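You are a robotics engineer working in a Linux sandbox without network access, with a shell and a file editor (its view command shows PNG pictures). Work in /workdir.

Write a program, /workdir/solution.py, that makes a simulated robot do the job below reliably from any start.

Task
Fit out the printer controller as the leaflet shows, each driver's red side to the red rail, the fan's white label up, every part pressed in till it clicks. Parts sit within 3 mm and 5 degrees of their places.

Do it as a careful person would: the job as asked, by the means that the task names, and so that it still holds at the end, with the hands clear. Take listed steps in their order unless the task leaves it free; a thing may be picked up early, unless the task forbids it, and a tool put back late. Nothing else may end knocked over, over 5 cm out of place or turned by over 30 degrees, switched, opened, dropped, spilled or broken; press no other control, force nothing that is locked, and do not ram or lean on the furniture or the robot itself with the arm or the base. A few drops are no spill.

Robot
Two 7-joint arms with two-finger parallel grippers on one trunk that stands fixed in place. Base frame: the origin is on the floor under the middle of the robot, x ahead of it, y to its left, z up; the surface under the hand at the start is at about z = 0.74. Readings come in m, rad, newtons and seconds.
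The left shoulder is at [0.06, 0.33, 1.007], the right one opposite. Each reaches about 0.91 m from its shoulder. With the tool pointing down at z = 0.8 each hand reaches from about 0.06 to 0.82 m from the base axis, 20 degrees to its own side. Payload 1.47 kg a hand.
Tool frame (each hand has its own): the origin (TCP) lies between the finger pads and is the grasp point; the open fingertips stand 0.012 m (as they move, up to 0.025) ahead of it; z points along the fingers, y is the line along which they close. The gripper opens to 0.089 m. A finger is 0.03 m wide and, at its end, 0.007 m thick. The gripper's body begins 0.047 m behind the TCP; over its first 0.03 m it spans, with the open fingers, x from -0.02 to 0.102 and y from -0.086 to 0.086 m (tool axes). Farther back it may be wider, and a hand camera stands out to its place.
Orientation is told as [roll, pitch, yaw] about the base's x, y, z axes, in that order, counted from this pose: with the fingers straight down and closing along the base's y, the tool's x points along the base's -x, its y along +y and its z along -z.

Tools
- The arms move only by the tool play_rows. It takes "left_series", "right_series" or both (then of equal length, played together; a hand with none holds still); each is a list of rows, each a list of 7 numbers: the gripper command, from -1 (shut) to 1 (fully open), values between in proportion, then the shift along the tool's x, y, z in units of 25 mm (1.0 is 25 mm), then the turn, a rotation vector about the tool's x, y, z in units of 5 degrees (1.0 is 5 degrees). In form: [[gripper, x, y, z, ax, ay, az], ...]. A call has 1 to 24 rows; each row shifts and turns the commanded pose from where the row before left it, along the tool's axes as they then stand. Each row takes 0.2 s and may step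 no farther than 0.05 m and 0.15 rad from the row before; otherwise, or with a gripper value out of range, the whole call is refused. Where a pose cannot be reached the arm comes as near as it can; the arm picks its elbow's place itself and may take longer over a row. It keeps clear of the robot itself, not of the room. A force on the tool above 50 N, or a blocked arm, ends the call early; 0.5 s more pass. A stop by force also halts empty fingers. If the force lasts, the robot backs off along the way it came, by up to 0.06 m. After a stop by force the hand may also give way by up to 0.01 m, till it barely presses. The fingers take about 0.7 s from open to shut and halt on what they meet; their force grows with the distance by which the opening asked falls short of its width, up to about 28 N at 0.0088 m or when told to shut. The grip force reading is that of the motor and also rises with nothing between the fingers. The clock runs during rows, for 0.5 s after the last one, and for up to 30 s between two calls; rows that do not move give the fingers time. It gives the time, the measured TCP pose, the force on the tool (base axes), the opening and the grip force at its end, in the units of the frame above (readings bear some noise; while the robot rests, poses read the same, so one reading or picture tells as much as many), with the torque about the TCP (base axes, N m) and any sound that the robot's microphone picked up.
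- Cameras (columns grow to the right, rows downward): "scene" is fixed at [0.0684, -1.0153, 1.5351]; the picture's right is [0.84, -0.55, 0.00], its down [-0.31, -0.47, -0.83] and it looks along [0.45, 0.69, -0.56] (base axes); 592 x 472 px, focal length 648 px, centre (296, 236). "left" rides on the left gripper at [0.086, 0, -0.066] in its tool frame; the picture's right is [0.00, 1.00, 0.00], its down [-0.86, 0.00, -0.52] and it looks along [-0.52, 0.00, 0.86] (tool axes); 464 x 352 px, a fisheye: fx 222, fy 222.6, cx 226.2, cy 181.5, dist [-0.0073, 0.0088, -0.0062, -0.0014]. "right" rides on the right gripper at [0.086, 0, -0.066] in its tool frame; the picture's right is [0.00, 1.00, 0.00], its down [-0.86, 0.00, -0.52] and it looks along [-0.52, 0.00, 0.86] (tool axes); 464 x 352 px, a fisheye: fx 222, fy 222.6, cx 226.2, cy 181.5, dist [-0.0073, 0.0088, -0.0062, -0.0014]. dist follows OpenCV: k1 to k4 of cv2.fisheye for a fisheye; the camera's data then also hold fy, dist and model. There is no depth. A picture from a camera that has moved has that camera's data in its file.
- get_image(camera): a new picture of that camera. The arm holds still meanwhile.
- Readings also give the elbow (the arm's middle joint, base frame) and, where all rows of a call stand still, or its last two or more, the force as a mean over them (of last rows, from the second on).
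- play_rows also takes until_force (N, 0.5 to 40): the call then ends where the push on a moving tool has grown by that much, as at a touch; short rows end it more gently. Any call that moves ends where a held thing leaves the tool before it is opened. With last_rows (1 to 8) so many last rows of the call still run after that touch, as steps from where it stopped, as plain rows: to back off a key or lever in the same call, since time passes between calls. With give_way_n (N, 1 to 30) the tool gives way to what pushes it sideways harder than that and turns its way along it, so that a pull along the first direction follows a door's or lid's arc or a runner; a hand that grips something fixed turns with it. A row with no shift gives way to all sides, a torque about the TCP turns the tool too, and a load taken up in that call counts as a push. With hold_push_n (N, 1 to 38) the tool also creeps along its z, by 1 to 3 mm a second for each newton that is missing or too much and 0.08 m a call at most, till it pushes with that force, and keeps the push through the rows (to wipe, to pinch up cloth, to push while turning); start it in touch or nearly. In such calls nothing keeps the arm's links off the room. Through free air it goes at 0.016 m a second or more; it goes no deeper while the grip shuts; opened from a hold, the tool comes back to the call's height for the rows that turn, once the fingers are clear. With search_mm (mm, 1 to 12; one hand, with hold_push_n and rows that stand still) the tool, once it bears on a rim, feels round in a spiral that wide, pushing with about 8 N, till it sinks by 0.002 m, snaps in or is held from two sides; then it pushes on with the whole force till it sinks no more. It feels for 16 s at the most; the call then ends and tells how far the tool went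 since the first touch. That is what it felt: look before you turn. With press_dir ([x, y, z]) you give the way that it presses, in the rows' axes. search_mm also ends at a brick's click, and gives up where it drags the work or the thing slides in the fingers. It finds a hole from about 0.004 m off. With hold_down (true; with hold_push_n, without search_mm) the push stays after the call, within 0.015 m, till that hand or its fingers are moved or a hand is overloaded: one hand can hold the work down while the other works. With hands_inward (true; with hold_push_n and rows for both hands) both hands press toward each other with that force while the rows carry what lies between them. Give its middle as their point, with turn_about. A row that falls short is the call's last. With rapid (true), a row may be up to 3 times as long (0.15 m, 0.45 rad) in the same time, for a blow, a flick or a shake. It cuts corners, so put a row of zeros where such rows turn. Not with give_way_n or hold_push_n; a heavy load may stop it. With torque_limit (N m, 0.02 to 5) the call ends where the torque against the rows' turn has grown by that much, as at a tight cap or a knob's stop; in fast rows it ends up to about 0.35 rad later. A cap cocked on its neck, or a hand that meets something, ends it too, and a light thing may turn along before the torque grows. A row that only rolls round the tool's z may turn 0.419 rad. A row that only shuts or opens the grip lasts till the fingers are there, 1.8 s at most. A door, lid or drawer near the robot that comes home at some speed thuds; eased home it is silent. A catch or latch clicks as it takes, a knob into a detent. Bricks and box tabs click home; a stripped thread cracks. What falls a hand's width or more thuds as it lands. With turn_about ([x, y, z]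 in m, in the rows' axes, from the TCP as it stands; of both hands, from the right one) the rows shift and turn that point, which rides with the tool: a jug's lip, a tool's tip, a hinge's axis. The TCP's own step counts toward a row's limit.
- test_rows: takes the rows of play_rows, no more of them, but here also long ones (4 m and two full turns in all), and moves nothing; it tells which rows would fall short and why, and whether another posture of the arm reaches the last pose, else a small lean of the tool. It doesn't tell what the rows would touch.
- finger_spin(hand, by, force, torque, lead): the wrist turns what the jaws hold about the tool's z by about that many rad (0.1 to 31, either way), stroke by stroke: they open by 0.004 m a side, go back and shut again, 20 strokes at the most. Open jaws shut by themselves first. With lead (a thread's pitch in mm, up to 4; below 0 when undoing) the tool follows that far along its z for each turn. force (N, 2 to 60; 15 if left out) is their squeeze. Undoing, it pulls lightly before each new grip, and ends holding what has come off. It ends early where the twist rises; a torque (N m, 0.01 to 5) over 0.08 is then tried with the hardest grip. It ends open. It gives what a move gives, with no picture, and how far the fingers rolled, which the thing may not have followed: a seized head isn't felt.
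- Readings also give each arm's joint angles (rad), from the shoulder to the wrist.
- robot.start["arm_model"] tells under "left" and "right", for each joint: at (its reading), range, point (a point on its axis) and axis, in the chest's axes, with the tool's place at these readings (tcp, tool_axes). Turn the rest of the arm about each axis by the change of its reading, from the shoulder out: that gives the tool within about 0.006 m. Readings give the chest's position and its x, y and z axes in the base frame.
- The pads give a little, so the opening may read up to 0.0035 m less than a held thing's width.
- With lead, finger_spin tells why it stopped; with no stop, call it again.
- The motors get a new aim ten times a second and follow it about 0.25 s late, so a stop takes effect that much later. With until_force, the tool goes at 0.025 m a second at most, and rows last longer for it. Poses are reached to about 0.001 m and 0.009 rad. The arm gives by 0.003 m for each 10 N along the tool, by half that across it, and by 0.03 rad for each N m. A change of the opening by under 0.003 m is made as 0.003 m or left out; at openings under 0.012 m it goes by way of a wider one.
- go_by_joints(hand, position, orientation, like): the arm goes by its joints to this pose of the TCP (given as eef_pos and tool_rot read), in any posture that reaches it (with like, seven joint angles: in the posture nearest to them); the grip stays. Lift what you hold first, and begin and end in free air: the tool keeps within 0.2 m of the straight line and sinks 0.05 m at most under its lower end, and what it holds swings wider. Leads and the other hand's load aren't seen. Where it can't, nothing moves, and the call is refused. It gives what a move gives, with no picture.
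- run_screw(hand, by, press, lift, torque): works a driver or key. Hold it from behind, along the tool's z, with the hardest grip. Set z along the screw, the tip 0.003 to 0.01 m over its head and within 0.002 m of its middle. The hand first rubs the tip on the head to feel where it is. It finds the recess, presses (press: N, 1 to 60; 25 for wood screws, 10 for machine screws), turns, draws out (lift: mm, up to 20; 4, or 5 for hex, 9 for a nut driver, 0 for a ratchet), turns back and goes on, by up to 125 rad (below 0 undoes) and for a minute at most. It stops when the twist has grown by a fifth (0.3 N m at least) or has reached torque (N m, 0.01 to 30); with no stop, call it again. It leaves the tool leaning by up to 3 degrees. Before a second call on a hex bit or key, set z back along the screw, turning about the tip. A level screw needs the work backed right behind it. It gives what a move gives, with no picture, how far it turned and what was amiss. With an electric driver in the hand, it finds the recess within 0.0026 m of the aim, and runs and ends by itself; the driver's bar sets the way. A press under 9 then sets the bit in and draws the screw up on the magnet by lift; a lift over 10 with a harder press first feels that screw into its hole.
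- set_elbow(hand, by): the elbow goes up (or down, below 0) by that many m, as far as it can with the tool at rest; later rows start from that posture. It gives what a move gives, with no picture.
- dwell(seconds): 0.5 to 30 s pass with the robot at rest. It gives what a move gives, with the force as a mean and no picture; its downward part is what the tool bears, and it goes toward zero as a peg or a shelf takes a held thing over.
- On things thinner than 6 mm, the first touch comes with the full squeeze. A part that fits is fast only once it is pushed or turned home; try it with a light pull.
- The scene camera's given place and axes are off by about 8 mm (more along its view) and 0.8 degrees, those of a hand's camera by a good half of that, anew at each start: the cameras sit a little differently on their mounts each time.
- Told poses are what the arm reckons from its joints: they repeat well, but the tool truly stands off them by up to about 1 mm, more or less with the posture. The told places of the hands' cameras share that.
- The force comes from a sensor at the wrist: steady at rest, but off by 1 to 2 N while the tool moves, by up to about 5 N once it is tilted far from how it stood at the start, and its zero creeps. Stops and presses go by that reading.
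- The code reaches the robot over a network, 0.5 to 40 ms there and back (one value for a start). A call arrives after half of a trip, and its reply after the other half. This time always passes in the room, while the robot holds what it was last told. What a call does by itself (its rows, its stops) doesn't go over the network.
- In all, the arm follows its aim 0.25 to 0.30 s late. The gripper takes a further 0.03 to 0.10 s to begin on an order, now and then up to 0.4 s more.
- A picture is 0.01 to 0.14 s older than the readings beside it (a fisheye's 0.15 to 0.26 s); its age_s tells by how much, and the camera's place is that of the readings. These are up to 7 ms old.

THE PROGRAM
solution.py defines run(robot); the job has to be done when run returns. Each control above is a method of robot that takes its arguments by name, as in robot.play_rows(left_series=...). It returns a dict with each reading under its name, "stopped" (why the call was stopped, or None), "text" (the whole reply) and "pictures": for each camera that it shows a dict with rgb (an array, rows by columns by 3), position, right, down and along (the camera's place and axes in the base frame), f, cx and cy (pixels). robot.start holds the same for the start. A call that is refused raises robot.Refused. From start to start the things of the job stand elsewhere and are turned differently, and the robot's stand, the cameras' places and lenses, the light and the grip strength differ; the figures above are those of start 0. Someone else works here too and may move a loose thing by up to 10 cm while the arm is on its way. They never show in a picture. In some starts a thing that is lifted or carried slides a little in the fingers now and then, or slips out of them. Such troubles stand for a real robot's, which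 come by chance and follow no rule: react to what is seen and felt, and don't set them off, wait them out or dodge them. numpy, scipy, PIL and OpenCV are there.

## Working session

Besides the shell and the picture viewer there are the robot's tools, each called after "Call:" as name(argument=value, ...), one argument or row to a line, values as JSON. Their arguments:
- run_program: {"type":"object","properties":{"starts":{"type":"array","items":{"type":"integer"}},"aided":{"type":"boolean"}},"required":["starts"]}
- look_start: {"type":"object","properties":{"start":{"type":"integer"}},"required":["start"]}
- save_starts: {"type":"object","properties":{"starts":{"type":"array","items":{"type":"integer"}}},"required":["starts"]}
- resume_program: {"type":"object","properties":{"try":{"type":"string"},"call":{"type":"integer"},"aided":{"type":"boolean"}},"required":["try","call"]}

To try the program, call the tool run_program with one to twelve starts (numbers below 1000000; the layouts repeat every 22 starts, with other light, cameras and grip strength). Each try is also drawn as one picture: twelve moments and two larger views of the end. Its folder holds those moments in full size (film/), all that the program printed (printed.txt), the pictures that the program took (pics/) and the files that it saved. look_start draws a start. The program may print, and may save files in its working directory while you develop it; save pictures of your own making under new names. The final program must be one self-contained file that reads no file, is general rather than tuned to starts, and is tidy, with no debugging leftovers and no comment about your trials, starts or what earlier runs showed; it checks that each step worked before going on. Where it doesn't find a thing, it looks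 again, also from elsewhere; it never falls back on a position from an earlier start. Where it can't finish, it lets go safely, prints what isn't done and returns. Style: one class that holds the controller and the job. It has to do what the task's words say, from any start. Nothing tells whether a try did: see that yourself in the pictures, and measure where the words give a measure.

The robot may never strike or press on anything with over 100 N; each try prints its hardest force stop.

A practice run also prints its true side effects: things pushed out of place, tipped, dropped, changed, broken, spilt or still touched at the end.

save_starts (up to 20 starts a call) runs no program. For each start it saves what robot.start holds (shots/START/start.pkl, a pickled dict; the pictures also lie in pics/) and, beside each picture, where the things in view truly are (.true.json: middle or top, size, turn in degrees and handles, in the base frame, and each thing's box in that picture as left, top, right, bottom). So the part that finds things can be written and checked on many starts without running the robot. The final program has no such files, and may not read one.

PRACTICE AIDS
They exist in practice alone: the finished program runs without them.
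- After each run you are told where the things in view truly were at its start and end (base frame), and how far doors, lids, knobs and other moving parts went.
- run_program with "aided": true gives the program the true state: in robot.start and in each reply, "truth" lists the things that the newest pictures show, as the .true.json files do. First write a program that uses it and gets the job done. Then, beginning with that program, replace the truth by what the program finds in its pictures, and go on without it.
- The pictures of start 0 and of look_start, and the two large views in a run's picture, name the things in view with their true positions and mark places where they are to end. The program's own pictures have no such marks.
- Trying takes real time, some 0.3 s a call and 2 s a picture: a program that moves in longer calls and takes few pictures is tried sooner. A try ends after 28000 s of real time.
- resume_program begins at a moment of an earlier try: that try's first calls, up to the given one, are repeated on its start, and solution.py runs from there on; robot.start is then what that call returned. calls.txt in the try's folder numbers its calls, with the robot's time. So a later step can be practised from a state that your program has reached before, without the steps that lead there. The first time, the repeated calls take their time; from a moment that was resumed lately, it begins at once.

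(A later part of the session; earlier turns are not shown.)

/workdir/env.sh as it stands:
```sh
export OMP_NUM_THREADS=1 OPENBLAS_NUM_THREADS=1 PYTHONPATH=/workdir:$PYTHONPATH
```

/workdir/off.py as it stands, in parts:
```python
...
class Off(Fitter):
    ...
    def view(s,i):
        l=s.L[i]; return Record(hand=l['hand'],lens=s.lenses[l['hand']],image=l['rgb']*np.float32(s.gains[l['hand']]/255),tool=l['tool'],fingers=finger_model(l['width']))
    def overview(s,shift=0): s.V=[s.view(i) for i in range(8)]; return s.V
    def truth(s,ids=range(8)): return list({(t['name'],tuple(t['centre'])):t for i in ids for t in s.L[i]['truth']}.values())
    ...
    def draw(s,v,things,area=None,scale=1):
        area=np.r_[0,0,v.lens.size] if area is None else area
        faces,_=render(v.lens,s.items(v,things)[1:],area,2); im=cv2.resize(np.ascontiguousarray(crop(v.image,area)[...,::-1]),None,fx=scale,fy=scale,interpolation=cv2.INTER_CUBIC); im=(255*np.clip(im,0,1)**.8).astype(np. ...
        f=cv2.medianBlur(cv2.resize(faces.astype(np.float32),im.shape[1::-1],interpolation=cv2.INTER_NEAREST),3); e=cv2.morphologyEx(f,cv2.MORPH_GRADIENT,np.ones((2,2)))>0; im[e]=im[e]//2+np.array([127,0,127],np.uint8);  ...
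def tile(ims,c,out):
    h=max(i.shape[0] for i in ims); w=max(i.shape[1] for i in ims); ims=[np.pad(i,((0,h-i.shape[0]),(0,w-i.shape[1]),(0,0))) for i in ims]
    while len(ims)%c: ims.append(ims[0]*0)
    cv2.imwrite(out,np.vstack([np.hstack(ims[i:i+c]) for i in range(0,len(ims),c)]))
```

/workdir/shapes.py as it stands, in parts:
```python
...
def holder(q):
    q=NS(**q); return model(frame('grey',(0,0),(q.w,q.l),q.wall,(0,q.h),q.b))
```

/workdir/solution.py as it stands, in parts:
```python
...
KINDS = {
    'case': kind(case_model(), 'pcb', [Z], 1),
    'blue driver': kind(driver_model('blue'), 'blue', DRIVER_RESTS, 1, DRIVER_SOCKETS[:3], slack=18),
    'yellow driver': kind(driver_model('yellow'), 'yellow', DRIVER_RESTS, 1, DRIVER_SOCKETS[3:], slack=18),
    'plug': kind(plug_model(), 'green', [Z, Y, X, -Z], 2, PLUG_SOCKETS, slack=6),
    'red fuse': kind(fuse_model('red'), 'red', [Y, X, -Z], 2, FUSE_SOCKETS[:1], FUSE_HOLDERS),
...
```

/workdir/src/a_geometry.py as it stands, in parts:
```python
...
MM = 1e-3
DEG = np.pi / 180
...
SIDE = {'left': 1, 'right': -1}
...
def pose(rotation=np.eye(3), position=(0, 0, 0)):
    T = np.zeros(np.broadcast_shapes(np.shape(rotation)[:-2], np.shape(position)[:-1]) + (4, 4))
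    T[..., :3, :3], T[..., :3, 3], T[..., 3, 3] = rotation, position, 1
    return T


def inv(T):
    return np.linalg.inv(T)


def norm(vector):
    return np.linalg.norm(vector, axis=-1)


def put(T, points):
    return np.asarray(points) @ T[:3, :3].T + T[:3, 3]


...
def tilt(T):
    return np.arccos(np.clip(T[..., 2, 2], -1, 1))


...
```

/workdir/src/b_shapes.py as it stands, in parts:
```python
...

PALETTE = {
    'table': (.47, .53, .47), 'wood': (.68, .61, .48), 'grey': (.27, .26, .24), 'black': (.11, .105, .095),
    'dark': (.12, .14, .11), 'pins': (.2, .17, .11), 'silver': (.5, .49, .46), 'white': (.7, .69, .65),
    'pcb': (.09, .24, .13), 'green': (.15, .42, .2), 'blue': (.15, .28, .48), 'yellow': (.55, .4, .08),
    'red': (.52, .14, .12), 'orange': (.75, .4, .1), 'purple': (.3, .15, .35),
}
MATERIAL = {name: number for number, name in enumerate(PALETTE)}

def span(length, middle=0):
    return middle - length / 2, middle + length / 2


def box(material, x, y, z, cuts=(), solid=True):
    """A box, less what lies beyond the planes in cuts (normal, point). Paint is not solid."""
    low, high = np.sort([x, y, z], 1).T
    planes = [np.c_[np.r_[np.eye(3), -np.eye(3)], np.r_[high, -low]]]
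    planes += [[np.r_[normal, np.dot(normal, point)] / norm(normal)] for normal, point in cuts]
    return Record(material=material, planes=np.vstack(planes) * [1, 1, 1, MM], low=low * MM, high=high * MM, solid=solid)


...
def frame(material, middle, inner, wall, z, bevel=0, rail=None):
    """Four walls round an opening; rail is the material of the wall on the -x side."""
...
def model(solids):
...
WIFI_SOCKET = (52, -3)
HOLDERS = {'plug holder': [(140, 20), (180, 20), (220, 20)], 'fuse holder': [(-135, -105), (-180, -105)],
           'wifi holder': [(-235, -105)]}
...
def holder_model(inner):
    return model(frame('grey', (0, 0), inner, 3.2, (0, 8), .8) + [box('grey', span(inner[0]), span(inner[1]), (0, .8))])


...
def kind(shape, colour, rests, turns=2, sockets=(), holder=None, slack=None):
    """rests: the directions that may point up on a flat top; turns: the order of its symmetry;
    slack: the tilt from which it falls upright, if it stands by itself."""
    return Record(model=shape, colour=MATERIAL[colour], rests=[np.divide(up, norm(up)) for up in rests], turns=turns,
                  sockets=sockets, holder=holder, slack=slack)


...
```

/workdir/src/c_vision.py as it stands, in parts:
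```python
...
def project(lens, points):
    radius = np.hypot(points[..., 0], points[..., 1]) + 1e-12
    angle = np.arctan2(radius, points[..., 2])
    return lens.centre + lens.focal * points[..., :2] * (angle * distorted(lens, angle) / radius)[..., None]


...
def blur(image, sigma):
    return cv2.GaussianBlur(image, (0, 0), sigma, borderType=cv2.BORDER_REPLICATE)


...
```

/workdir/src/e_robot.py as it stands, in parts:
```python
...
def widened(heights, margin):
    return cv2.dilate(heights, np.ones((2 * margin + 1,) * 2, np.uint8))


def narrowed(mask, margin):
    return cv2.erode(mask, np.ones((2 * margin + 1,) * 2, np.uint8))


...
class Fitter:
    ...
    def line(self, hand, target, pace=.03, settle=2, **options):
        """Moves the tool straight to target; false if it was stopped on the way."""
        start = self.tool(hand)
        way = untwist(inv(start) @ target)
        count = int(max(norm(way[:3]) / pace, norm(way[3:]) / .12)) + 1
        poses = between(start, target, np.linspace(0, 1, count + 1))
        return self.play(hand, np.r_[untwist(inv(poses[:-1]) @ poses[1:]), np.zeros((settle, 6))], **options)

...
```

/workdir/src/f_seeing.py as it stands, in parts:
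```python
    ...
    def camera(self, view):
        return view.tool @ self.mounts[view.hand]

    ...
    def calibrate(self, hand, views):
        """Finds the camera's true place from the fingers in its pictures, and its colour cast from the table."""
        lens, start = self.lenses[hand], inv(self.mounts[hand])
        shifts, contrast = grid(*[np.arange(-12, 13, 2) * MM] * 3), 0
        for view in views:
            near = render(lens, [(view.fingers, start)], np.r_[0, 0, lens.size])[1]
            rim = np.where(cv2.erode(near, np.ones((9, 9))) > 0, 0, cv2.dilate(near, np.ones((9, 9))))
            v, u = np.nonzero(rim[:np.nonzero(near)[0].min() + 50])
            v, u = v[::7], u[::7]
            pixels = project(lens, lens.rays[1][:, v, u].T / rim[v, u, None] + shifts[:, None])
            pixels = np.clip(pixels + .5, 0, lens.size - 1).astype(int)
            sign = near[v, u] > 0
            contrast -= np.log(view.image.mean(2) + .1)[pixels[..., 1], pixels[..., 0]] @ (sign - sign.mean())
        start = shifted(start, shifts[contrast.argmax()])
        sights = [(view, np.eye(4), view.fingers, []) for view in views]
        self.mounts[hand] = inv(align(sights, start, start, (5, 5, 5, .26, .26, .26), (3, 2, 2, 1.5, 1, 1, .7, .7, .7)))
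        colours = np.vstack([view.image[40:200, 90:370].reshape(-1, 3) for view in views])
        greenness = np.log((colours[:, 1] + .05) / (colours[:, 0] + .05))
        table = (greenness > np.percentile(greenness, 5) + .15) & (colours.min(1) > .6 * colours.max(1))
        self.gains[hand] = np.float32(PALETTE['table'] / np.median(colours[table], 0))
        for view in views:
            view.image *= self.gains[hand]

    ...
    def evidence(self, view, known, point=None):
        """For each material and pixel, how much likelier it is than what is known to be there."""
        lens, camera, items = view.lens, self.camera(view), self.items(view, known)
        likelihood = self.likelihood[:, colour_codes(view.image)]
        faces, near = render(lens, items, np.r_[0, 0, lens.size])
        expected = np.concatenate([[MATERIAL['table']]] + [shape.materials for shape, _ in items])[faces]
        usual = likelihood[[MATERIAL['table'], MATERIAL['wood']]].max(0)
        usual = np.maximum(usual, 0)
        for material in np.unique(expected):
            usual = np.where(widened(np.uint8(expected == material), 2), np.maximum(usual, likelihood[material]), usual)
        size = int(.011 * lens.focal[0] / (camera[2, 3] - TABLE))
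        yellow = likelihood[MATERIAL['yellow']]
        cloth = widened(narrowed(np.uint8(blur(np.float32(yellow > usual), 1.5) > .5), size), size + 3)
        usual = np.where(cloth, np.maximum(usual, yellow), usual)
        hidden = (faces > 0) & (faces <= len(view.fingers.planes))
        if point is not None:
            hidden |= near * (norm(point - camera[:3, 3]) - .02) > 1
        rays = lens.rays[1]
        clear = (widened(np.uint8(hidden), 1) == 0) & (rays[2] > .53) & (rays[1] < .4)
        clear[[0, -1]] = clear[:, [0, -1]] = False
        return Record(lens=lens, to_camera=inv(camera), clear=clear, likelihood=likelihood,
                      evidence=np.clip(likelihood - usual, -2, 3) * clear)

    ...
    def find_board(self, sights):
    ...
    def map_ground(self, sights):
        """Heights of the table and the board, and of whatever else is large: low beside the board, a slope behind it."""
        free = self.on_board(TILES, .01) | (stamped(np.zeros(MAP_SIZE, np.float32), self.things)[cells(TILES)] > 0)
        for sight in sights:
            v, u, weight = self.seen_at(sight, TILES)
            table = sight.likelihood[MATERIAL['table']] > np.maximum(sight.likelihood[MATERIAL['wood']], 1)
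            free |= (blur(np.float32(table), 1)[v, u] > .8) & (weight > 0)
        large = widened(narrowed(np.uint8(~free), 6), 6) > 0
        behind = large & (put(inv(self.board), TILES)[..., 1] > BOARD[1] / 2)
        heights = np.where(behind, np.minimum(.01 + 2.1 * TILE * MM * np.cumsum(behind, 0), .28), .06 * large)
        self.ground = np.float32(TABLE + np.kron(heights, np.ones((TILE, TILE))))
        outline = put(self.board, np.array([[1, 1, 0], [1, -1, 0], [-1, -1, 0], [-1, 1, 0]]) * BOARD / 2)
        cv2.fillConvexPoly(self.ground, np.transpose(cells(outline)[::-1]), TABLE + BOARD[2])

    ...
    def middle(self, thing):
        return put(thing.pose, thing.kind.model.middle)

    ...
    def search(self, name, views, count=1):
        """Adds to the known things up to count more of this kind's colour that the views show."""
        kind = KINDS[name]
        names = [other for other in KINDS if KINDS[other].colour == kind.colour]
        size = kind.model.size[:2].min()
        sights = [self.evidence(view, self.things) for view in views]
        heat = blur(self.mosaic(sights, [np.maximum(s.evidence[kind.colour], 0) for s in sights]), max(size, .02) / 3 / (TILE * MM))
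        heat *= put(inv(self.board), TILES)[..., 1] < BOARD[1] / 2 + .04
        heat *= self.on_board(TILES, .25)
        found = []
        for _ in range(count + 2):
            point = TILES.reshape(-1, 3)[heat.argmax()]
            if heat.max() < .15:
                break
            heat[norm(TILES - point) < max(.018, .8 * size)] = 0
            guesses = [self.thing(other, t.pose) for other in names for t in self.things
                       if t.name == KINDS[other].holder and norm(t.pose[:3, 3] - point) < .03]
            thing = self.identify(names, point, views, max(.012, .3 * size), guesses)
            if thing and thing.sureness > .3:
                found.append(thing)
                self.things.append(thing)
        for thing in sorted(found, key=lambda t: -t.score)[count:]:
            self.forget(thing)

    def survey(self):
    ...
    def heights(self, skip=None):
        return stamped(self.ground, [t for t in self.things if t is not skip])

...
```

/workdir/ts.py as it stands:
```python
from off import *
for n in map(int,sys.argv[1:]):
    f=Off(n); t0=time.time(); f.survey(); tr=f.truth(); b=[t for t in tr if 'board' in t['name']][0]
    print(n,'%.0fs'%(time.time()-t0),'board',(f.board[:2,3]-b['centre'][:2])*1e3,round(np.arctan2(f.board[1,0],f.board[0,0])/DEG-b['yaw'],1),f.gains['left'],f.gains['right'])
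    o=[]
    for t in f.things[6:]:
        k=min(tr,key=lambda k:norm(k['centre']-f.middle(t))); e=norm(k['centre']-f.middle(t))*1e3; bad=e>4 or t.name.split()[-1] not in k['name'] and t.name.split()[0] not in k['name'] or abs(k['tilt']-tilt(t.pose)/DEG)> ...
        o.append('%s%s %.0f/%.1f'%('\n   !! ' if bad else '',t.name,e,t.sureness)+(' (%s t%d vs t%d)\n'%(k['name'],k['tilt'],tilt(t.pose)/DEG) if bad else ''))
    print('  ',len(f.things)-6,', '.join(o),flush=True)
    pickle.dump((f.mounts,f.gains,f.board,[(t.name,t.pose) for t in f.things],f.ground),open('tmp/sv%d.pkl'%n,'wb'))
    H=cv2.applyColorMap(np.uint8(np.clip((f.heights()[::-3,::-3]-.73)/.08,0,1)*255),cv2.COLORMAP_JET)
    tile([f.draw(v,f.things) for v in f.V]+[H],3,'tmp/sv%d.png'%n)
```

```bash
cd /workdir && . ./env.sh && python - <<'E'
from off import *
ims=[]
for n in (111,116):
    f=Off(n); V=f.overview()
    for h in SIDE: f.calibrate(h,[v for v in V if v.hand==h])
    S=[f.evidence(v,[]) for v in V]; f.find_board(S)
    # rectified top views of plug holders at z=8
    G=np.dstack([*np.meshgrid(np.arange(110,250,.2),np.arange(50,0,-.2)),np.full((250,700),8.)])*MM
    W=put(f.board,G); c=put(f.board,[.18,.025,0]); vs=[f.view(i) for i in range(len(f.L))]
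    sc=[]
    for v in vs:
        l=put(inv(f.camera(v)),c); sc.append(norm(l)/max(.01,(l[2]/norm(l)))**2/max(.01,(f.camera(v)[2,3]-c[2])/norm(l))**3)
    for i in np.argsort(sc)[:3]:
        v=vs[i]; p=project(v.lens,put(inv(f.camera(v)),W)).astype(np.float32); im=np.uint8(255*np.clip(cv2.remap(v.image,p[...,0],p[...,1],cv2.INTER_CUBIC),0,1)[...,::-1]).copy()
        for x in range(110,250,10): cv2.line(im,((x-110)*5,0),((x-110)*5,12),(0,0,255)); cv2.putText(im,str(x),((x-110)*5-10,25),0,.35,(0,0,255))
        for y in range(0,50,10): cv2.line(im,(0,(50-y)*5),(12,(50-y)*5),(0,0,255))
        ims.append(im)
tile(ims,2,'tmp/o.png')
E
```

```text
(no output)
```

View /workdir/tmp/o.png

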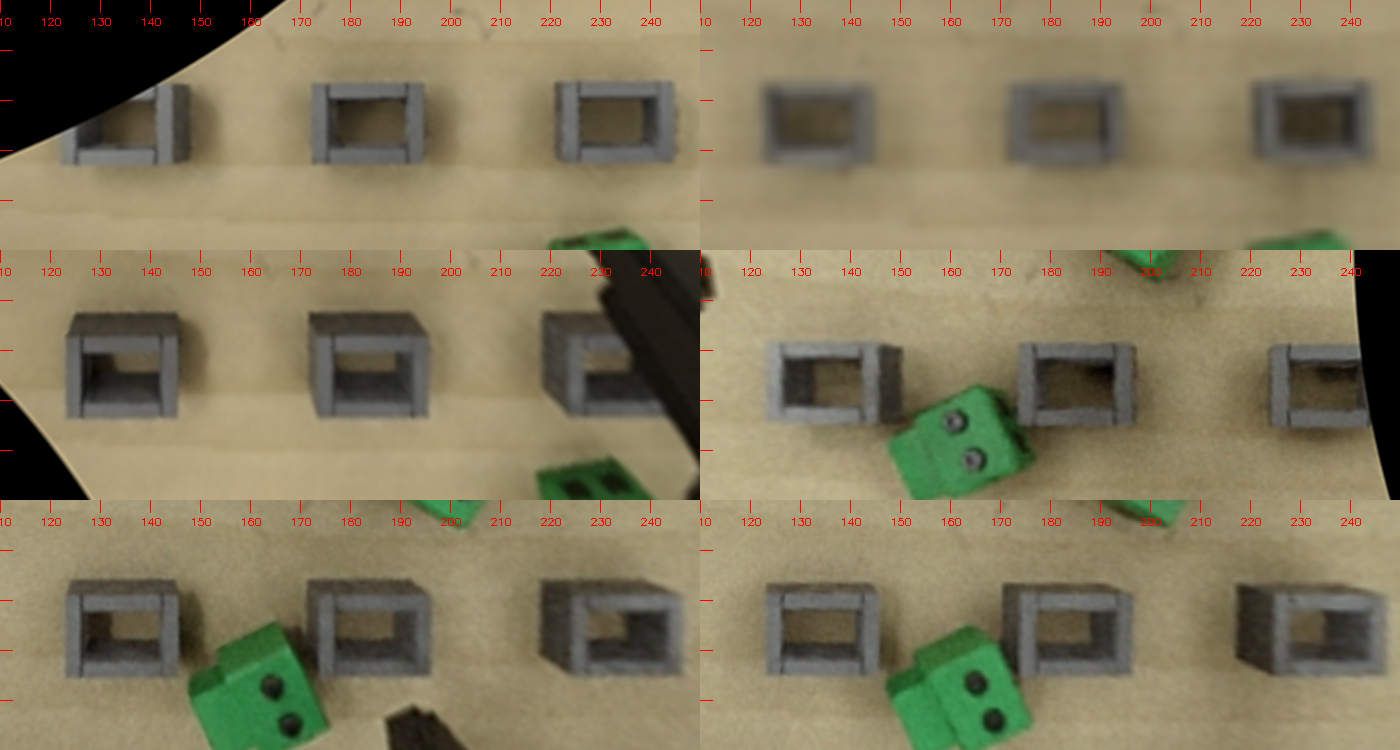

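```bash
cd /workdir && . ./env.sh && python - <<'E'
import re
s=open('src/b_shapes.py').read()
a=s.index("PALETTE = {"); b=s.index("MATERIAL =")
s=s[:a]+"""PALETTE = {
    'table': (.46, .54, .49), 'wood': (.63, .58, .46), 'grey': (.28, .28, .26), 'black': (.11, .105, .095),
    'dark': (.12, .14, .11), 'pins': (.2, .17, .11), 'silver': (.47, .47, .45), 'white': (.66, .66, .62),
    'pcb': (.12, .27, .18), 'green': (.15, .42, .2), 'blue': (.15, .28, .48), 'yellow': (.55, .4, .08),
    'red': (.52, .14, .12), 'orange': (.64, .39, .11), 'purple': (.31, .23, .37), 'cloth': (.57, .47, .13),
}
"""+s[b:]
s=s.replace("""{'plug holder': [(140, 20), (180, 20), (220, 20)], 'fuse holder': [(-135, -105), (-180, -105)],""","""{'plug holder': [(135, 25), (185, 25), (235, 25)], 'fuse holder': [(-130, -105), (-180, -105)],""")
s=s.replace("""model(frame('grey', (0, 0), inner, 3.2, (0, 8), .8) + [box('grey', span(inner[0]), span(inner[1]), (0, .8))])""","""model(frame('grey', (0, 0), inner, 3.2, (0, 8.5), .8) + [box('wood', span(inner[0]), span(inner[1]), (0, .1), solid=False)])""")
open('src/b_shapes.py','w').write(s)
s=open('src/f_seeing.py').read()
s=s.replace("""        yellow = likelihood[MATERIAL['yellow']]
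        cloth = widened(narrowed(np.uint8(blur(np.float32(yellow > usual), 1.5) > .5), size), size + 3)
        usual = np.where(cloth, np.maximum(usual, yellow), usual)
""","""        fabric, yellow, orange = (likelihood[MATERIAL[name]] for name in ('cloth', 'yellow', 'orange'))
        cloth = blur(np.float32(fabric > np.maximum(usual, orange)), 1.5) > .5
        usual = np.where(widened(narrowed(np.uint8(cloth), size), size + 3), np.maximum(usual, np.maximum(fabric, yellow)), usual)
""")
s=s.replace("""            table = sight.likelihood[MATERIAL['table']] > np.maximum(sight.likelihood[MATERIAL['wood']], 1)
""","""            table = sight.likelihood[MATERIAL['table']] > np.maximum(sight.likelihood[[MATERIAL['wood'], MATERIAL['white']]].max(0), 1)
""")
s=s.replace("""        found = []
        for _ in range(count + 2):
""","""        for holder in self.things:
            if holder.name == kind.holder == 'wifi holder':
                heat[norm(TILES - holder.pose[:3, 3]) < .003] = .5
        found = []
        for _ in range(count + 2):
""")
open('src/f_seeing.py','w').write(s)
E
(python ts.py 110 111 112 113 114 115 > tmp/a.txt 2>&1 & python ts.py 116 117 118 119 120 121 > tmp/b.txt 2>&1; wait); cat tmp/a.txt tmp/b.txt
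```

```text
110 21s board [-0.86 -1.78] 0.0 [0.75 0.82 0.89] [0.91 0.92 0.93]
   14 
   !! case 6/1.3 (controller case t6 vs t3)
, lid 1/1.7, 
   !! wifi module 12/0.4 (lid fan t0 vs t89)
, blue driver 1/1.2, 
   !! blue fuse 7/1.3 (flat fuse t90 vs t89)
, blue driver 2/1.2, blue driver 1/1.6, yellow driver 1/1.3, 
   !! yellow driver 120/1.3 (terminal plug t90 vs t0)
, plug 1/2.2, plug 0/1.8, plug 3/1.8, red fuse 1/0.5, 
   !! fan 461/1.6 (wifi module t0 vs t89)

111 23s board [-2.13  0.43] 0.2 [0.97 1.1  1.16] [1.03 1.07 1.03]
   13 case 2/1.9, lid 2/1.4, 
   !! wifi module 8/0.4 (lid fan t0 vs t90)
, blue driver 2/1.5, 
   !! blue fuse 7/1.3 (flat fuse t90 vs t90)
, blue driver 2/1.2, blue driver 1/1.4, yellow driver 3/1.2, yellow driver 3/1.2, plug 4/2.2, plug 3/1.8, plug 2/2.5, fan 2/0.9
112 22s board [ 0.64 -0.16] -0.1 [0.89 0.95 0.98] [1.14 1.15 1.12]
Traceback (most recent call last):
  File "/workdir/ts.py", line 8, in <module>
    o.append('%s%s %.0f/%.1f'%('\n   !! ' if bad else '',t.name,e,t.sureness)+(' (%s t%d vs t%d)\n'%(k['name'],k['tilt'],tilt(t.pose)/DEG) if bad else ''))
                                                                                                               ~^^^^^^^^
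KeyError: 'tilt'
116 21s board [2.17 0.64] 0.3 [0.76 0.93 1.03] [0.87 0.98 1.04]
   12 case 1/1.4, 
   !! blue fuse 5/1.4 (flat fuse t90 vs t90)
, blue driver 1/0.9, blue driver 2/1.4, blue driver 1/0.9, 
   !! yellow driver 54/1.1 (driver module t103 vs t0)
, 
   !! yellow driver 84/1.5 (driver module t103 vs t102)
, plug 2/2.0, 
   !! plug 5/1.8 (terminal plug t90 vs t179)
, plug 2/1.5, 
   !! red fuse 6/1.1 (flat fuse t90 vs t89)
, fan 0/1.4
117 23s board [ 0.13 -1.22] 0.0 [0.85 1.04 1.15] [1.03 1.11 1.18]
   13 case 1/1.4, lid 1/2.1, 
   !! wifi module 11/0.4 (lid fan t0 vs t89)
, blue fuse 1/1.4, blue driver 1/1.0, blue driver 1/1.7, blue driver 0/1.3, yellow driver 1/0.8, plug 1/1.5, plug 2/1.4, plug 0/1.5, red fuse 1/1.1, fan 0/1.2
118 22s board [ 0.75 -1.22] 0.3 [0.9  1.04 1.13] [0.91 0.99 1.06]
   14 case 2/1.9, lid 2/1.1, wifi module 2/0.3, blue fuse 1/1.5, blue driver 2/1.8, blue driver 2/1.2, blue driver 3/1.4, 
   !! yellow driver 108/1.4 (lid fan t0 vs t0)
, 
   !! yellow driver 89/1.1 (lid fan t0 vs t0)
, plug 2/1.9, plug 4/2.0, plug 1/1.7, 
   !! red fuse 5/1.3 (flat fuse t90 vs t90)
, fan 1/1.4
119 23s board [-0.76 -0.87] 0.3 [0.77 0.98 1.12] [1.1  1.14 1.2 ]
   12 case 2/1.5, blue driver 1/1.5, 
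   !! blue fuse 5/1.5 (flat fuse t90 vs t89)
, blue driver 2/1.5, blue driver 1/1.1, 
   !! yellow driver 28/1.0 (controller lid t0 vs t0)
, 
   !! yellow driver 27/0.8 (controller lid t0 vs t0)
, plug 1/1.8, 
   !! plug 7/1.2 (terminal plug t90 vs t179)
, 
   !! plug 5/1.6 (terminal plug t90 vs t179)
, red fuse 1/1.2, fan 1/1.1
120 22s board [ 0.53 -0.93] 0.1 [0.83 1.01 1.04] [1.07 1.15 1.16]
   12 case 1/1.2, blue fuse 1/1.6, blue driver 2/1.1, blue driver 2/1.2, blue driver 2/0.8, 
   !! yellow driver 22/1.1 (controller lid t0 vs t104)
, 
   !! yellow driver 29/0.8 (controller lid t0 vs t0)
, plug 2/2.0, plug 2/1.9, plug 2/2.0, red fuse 2/1.3, fan 2/1.3
121 22s board [-0.17 -1.77] 0.1 [0.95 0.95 0.95] [0.88 0.94 0.96]
   14 case 1/1.7, lid 2/1.4, wifi module 1/0.5, blue driver 1/1.6, blue fuse 2/1.5, blue driver 2/1.2, blue driver 1/1.5, yellow driver 2/1.7, 
   !! yellow driver 117/1.2 (lid fan t0 vs t102)
, plug 1/1.9, plug 2/2.0, plug 3/1.6, 
   !! red fuse 106/0.8 (lid fan t0 vs t90)
, fan 1/1.8
```

```bash
cd /workdir && . ./env.sh && sed -i "s/k\['tilt'\]/k.get('tilt',0)/g" ts.py && python - <<'E'
from off import *
ims=[]
for n in (116,119,120,110):
    f=Off(n); V=f.overview()
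    for h in SIDE: f.calibrate(h,[v for v in V if v.hand==h])
    for i in (2,6):
        v=V[i]; s=f.evidence(v,[]); P=np.array(list(PALETTE.values()))
        ims+=[np.uint8(255*np.clip(v.image[:260,:,::-1],0,1)),np.uint8(255*P[s.likelihood.argmax(0)][:260,:,::-1])]
tile(ims,4,'tmp/o.png')
E
```

```text
(no output)
```

View /workdir/tmp/o.png

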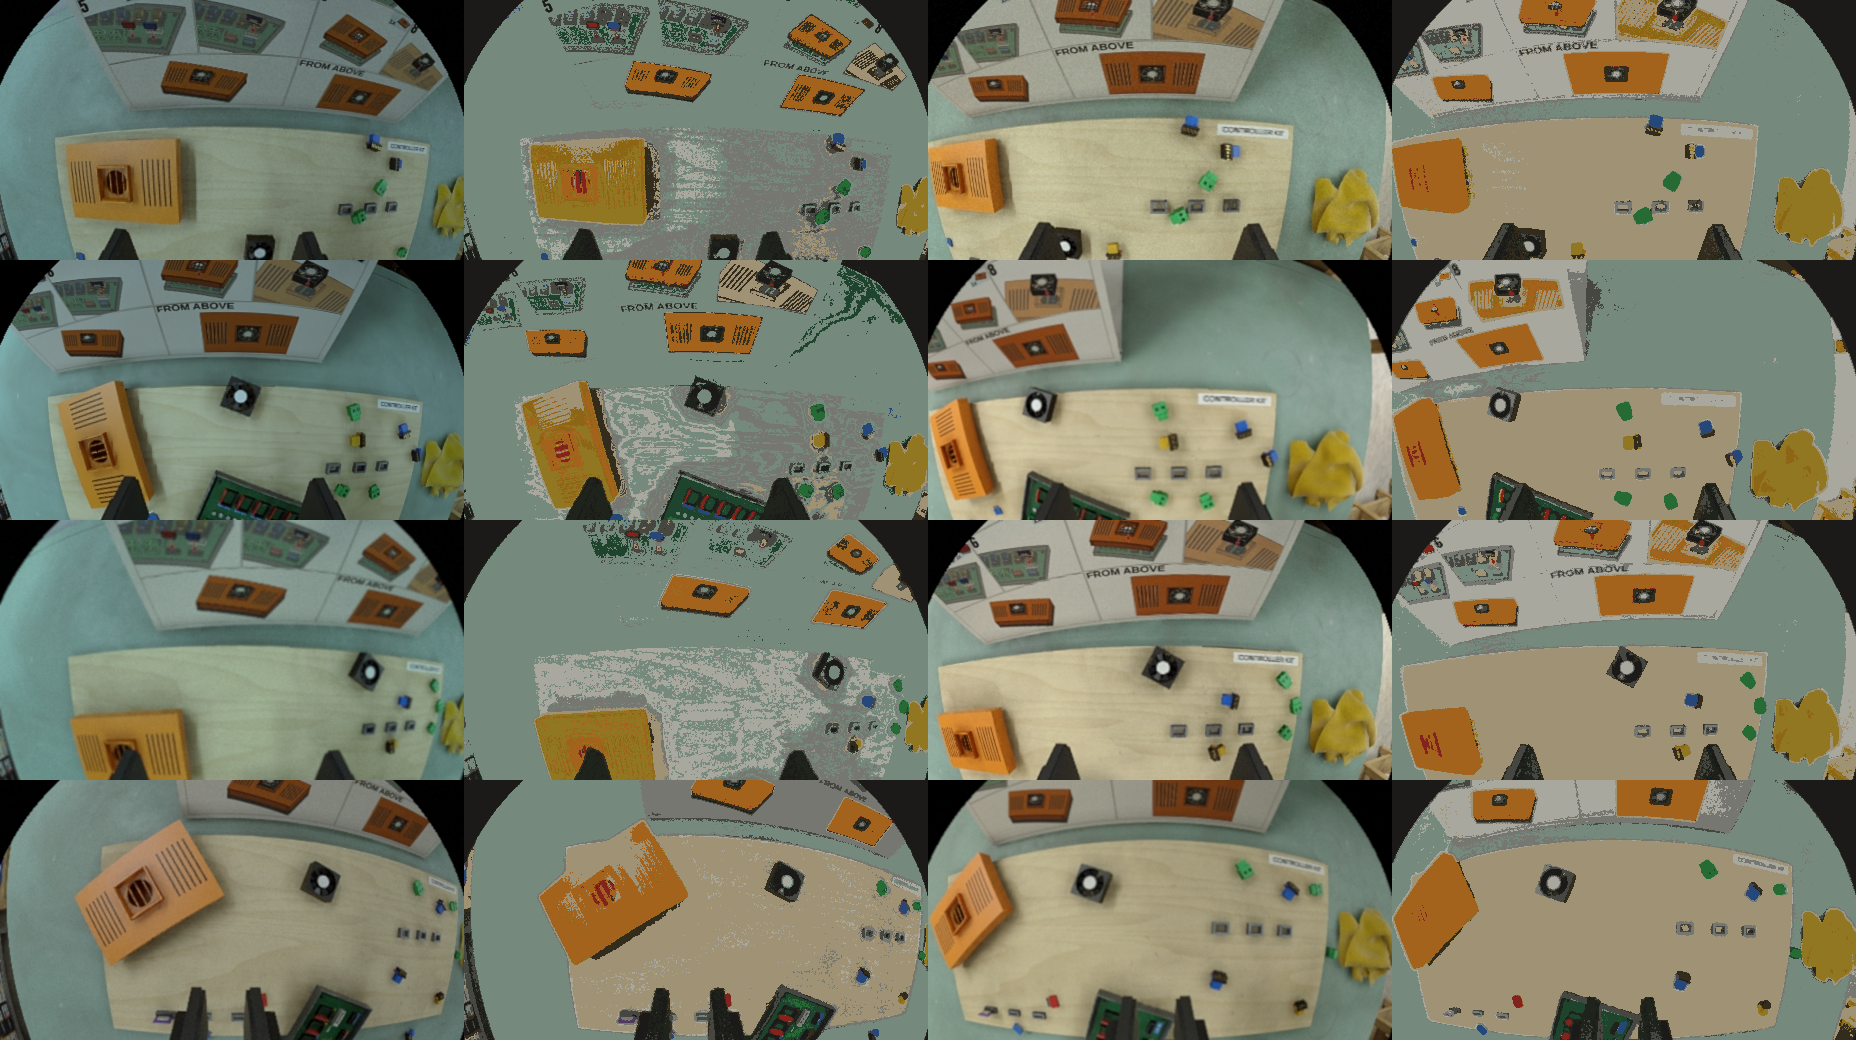

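```bash
cd /workdir && . ./env.sh && python - <<'E'
s=open('src/f_seeing.py').read()
a=s.index("        colours = np.vstack([view.image[40:200"); b=s.index("        for view in views:\n            view.image *=")
s=s[:a]+"""        colours = np.vstack([blur(view.image, 2)[40:200:2, 90:370:2].reshape(-1, 3) for view in views])
        colours = colours[(colours.min(1) > .55 * colours.max(1)) & (colours.min(1) > .15)]
        greenest = colours[np.argsort(colours[:, 0] / colours[:, 1])[:int(.4 * len(colours))]]
        self.gains[hand] = np.float32(PALETTE['table'] / np.median(greenest, 0))
"""+s[b:]
open('src/f_seeing.py','w').write(s)
E
cat > ts.py <<'E'
from off import *
KEY={'case':'case','lid':'controller lid','wifi module':'wifi','fan':'fan','plug':'plug'}
for n in map(int,sys.argv[1:]):
    f=Off(n); t0=time.time(); f.survey(); tr=[t for t in f.truth() if 'size' in t]; b=[t for t in tr if 'board' in t['name']][0]
    print(n,'%.0fs'%(time.time()-t0),'board',(f.board[:2,3]-b['centre'][:2])*1e3,round(np.arctan2(f.board[1,0],f.board[0,0])/DEG-b['yaw'],1),f.gains['left'],f.gains['right'])
    o=[]; bad=[]
    for t in f.things[6:]:
        key=KEY.get(t.name,t.name.split()[-1])
        k=min([k for k in tr if key in k['name']],key=lambda k:norm(k['centre']-f.middle(t))); e=norm(k['centre']-f.middle(t))*1e3
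        if e>8 or abs(k['tilt']-tilt(t.pose)/DEG)>8: bad.append('%s %.0f/%.1f t%d vs t%d at %s'%(t.name,e,t.sureness,k['tilt'],tilt(t.pose)/DEG,(put(inv(f.board),f.middle(t))*1e3).round()))
        else: o.append('%s %.0f/%.1f'%(t.name[:6],e,t.sureness))
    names=[t.name for t in f.things]; miss=[k for k in KINDS if 'holder' not in k and names.count(k)<max(1,len(KINDS[k].sockets))]
    print('  ',', '.join(o)); print('   MISSING',miss) if miss else 0
    for x in bad: print('   !!',x)
    sys.stdout.flush()
    pickle.dump((f.mounts,f.gains,f.board,[(t.name,t.pose) for t in f.things],f.ground),open('tmp/sv%d.pkl'%n,'wb'))
    H=cv2.applyColorMap(np.uint8(np.clip((f.heights()[::-3,::-3]-.73)/.08,0,1)*255),cv2.COLORMAP_JET)
    tile([f.draw(v,f.things) for v in f.V]+[H],3,'tmp/sv%d.png'%n)
E
cat > two.sh <<'E'
#!/bin/bash
# two.sh script.py args... : splits args over two processes
. ./env.sh; s=$1; shift; n=$(( ($#+1)/2 )); python $s "${@:1:$n}" > tmp/a.txt 2>&1 & python $s "${@:$((n+1))}" > tmp/b.txt 2>&1; wait; cat tmp/a.txt tmp/b.txt
E
chmod +x two.sh; ./two.sh ts.py $(seq 110 121)
```

```text
110 23s board [-0.86 -1.78] 0.0 [0.78 0.83 0.86] [0.91 0.92 0.93]
   case 5/1.4, lid 1/1.8, blue d 1/1.2, blue f 7/1.3, blue d 2/1.2, blue d 1/1.6, yellow 1/1.3, plug 1/2.2, plug 0/1.8, plug 3/1.7, red fu 1/0.6
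   !! wifi module 287/0.4 t0 vs t89 at [-22.  85.   3.]
   !! yellow driver 276/0.5 t103 vs t0 at [544.  -6.  -1.]
   !! fan 739/1.5 t0 vs t89 at [-592. -399.    8.]
111 22s board [-1.48  0.43] 0.2 [1.1  1.13 1.12] [1.05 1.08 1.04]
   case 2/1.9, lid 6/1.4, blue d 2/1.5, blue f 2/1.3, blue d 3/1.2, blue d 1/1.4, yellow 3/1.4, yellow 2/1.1, plug 4/2.1, plug 3/1.8, plug 2/2.5, red fu 2/0.4, fan 2/1.0
   !! wifi module 394/0.5 t0 vs t90 at [103.  98.   3.]
112 24s board [0.64 0.47] -0.2 [0.95 0.98 0.94] [1.14 1.14 1.12]
   case 3/1.5, lid 1/1.8, wifi m 1/0.3, blue d 2/1.3, blue f 1/1.7, blue d 1/1.6, blue d 0/1.3, yellow 1/1.5, plug 2/2.1, plug 2/2.0, red fu 5/1.4
   !! yellow driver 363/2.5 t103 vs t104 at [ 594. -312.   -2.]
   !! plug 5/1.4 t90 vs t179 at [143.  72.  11.]
   !! fan 616/2.5 t0 vs t90 at [ 496. -400.    8.]
113 23s board [-0.45  0.57] 0.1 [0.9  0.95 0.9 ] [1.25 1.3  1.28]
   case 2/1.5, lid 1/2.0, blue d 2/1.5, blue f 1/1.5, blue d 3/1.3, blue d 2/1.0, yellow 2/1.6, plug 4/1.9, plug 2/1.9, plug 2/1.7, red fu 1/1.5, fan 1/1.3
   !! wifi module 363/0.4 t0 vs t89 at [ 66. 100.  12.]
   !! yellow driver 118/0.9 t103 vs t0 at [248. 181.  -1.]
114 21s board [ 1.05 -0.01] -0.0 [0.86 0.84 0.8 ] [0.83 0.85 0.83]
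   case 1/1.5, lid 1/1.5, blue f 5/1.1, blue d 1/1.1, blue d 1/1.0, blue d 1/1.2, plug 4/2.7, plug 1/1.8, plug 1/1.7, red fu 1/1.8, fan 1/0.9
   !! wifi module 240/0.3 t0 vs t90 at [-58.  55.   3.]
   !! yellow driver 111/1.5 t103 vs t0 at [129. 184.  -1.]
   !! yellow driver 162/1.4 t103 vs t0 at [ 65. 185.  -1.]
115 25s board [0.75 1.62] 0.1 [0.84 0.88 0.85] [1.07 1.12 1.13]
   case 1/1.4, lid 3/2.0, blue d 1/1.2, blue f 1/1.6, blue d 1/1.4, blue d 1/1.3, yellow 2/1.3, plug 2/2.0, plug 1/1.9, plug 2/2.0, red fu 1/1.2, fan 1/1.5
   !! wifi module 346/0.5 t0 vs t89 at [57. 83. 12.]
   !! yellow driver 103/1.2 t103 vs t0 at [181. 180.  -1.]
116 23s board [0.91 0.11] 0.5 [0.88 0.98 1.01] [0.87 0.98 1.05]
   case 4/1.4, lid 1/2.0, blue f 5/1.2, blue d 2/0.8, blue d 2/1.3, blue d 1/0.9, plug 2/2.0, plug 2/1.7, plug 2/1.5, red fu 6/1.2, fan 0/1.5
   MISSING ['wifi module']
   !! yellow driver 93/1.1 t103 vs t102 at [102. 187.  -4.]
   !! yellow driver 54/1.2 t103 vs t0 at [157. 179.  -1.]
117 22s board [ 0.53 -0.69] -0.1 [0.91 1.04 1.09] [1.06 1.13 1.21]
   case 1/1.4, lid 2/2.1, blue f 1/1.3, blue d 1/1.0, blue d 1/1.7, blue d 0/1.1, yellow 1/0.8, plug 1/1.4, plug 2/1.3, plug 0/1.2, red fu 1/1.1, fan 0/1.1
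   MISSING ['yellow driver']
   !! wifi module 260/0.4 t0 vs t90 at [-35.  59.   3.]
118 24s board [ 0.83 -0.69] 0.3 [0.99 1.07 1.11] [0.9  0.98 1.05]
   case 2/2.0, lid 2/1.4, blue f 1/1.7, blue d 2/1.2, blue d 2/1.9, blue d 3/1.4, plug 2/1.9, plug 4/2.0, plug 1/1.6, red fu 5/1.3, fan 1/0.9
   !! wifi module 372/0.3 t0 vs t90 at [79. 91.  3.]
   !! yellow driver 200/1.1 t103 vs t0 at [  6. 178.  -1.]
   !! yellow driver 153/0.9 t103 vs t0 at [ 56. 177.  -1.]
119 22s board [ 0.11 -0.01] 0.0 [0.95 1.09 1.15] [1.11 1.14 1.2 ]
   case 2/1.5, lid 2/1.8, blue d 1/1.6, blue f 5/1.1, blue d 2/1.5, blue d 1/1.1, yellow 1/1.0, yellow 1/0.6, plug 1/1.8, plug 3/1.2, red fu 1/1.4, fan 1/1.3
   MISSING ['wifi module']
   !! plug 5/1.6 t90 vs t179 at [228. -19.  11.]
120 21s board [ 0.53 -0.69] 0.1 [1.   1.07 1.04] [1.09 1.17 1.19]
   case 1/1.3, lid 1/1.9, blue f 1/1.6, blue d 2/1.0, blue d 2/1.1, blue d 1/0.8, yellow 2/0.6, plug 2/1.8, plug 2/1.9, plug 2/1.9, red fu 3/1.4, fan 2/1.3
   MISSING ['yellow driver', 'wifi module']
121 22s board [-0.17 -1.77] 0.1 [1.   0.98 0.95] [0.89 0.94 0.96]
   case 1/1.7, lid 2/1.4, blue d 1/1.6, blue f 2/1.5, blue d 2/1.2, blue d 1/1.4, yellow 2/1.7, plug 1/1.9, plug 2/1.9, plug 3/1.6, red fu 1/1.3, fan 1/1.4
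   !! wifi module 399/0.5 t0 vs t89 at [119.  74.   3.]
   !! yellow driver 223/1.1 t103 vs t0 at [132. 180.  -1.]
```

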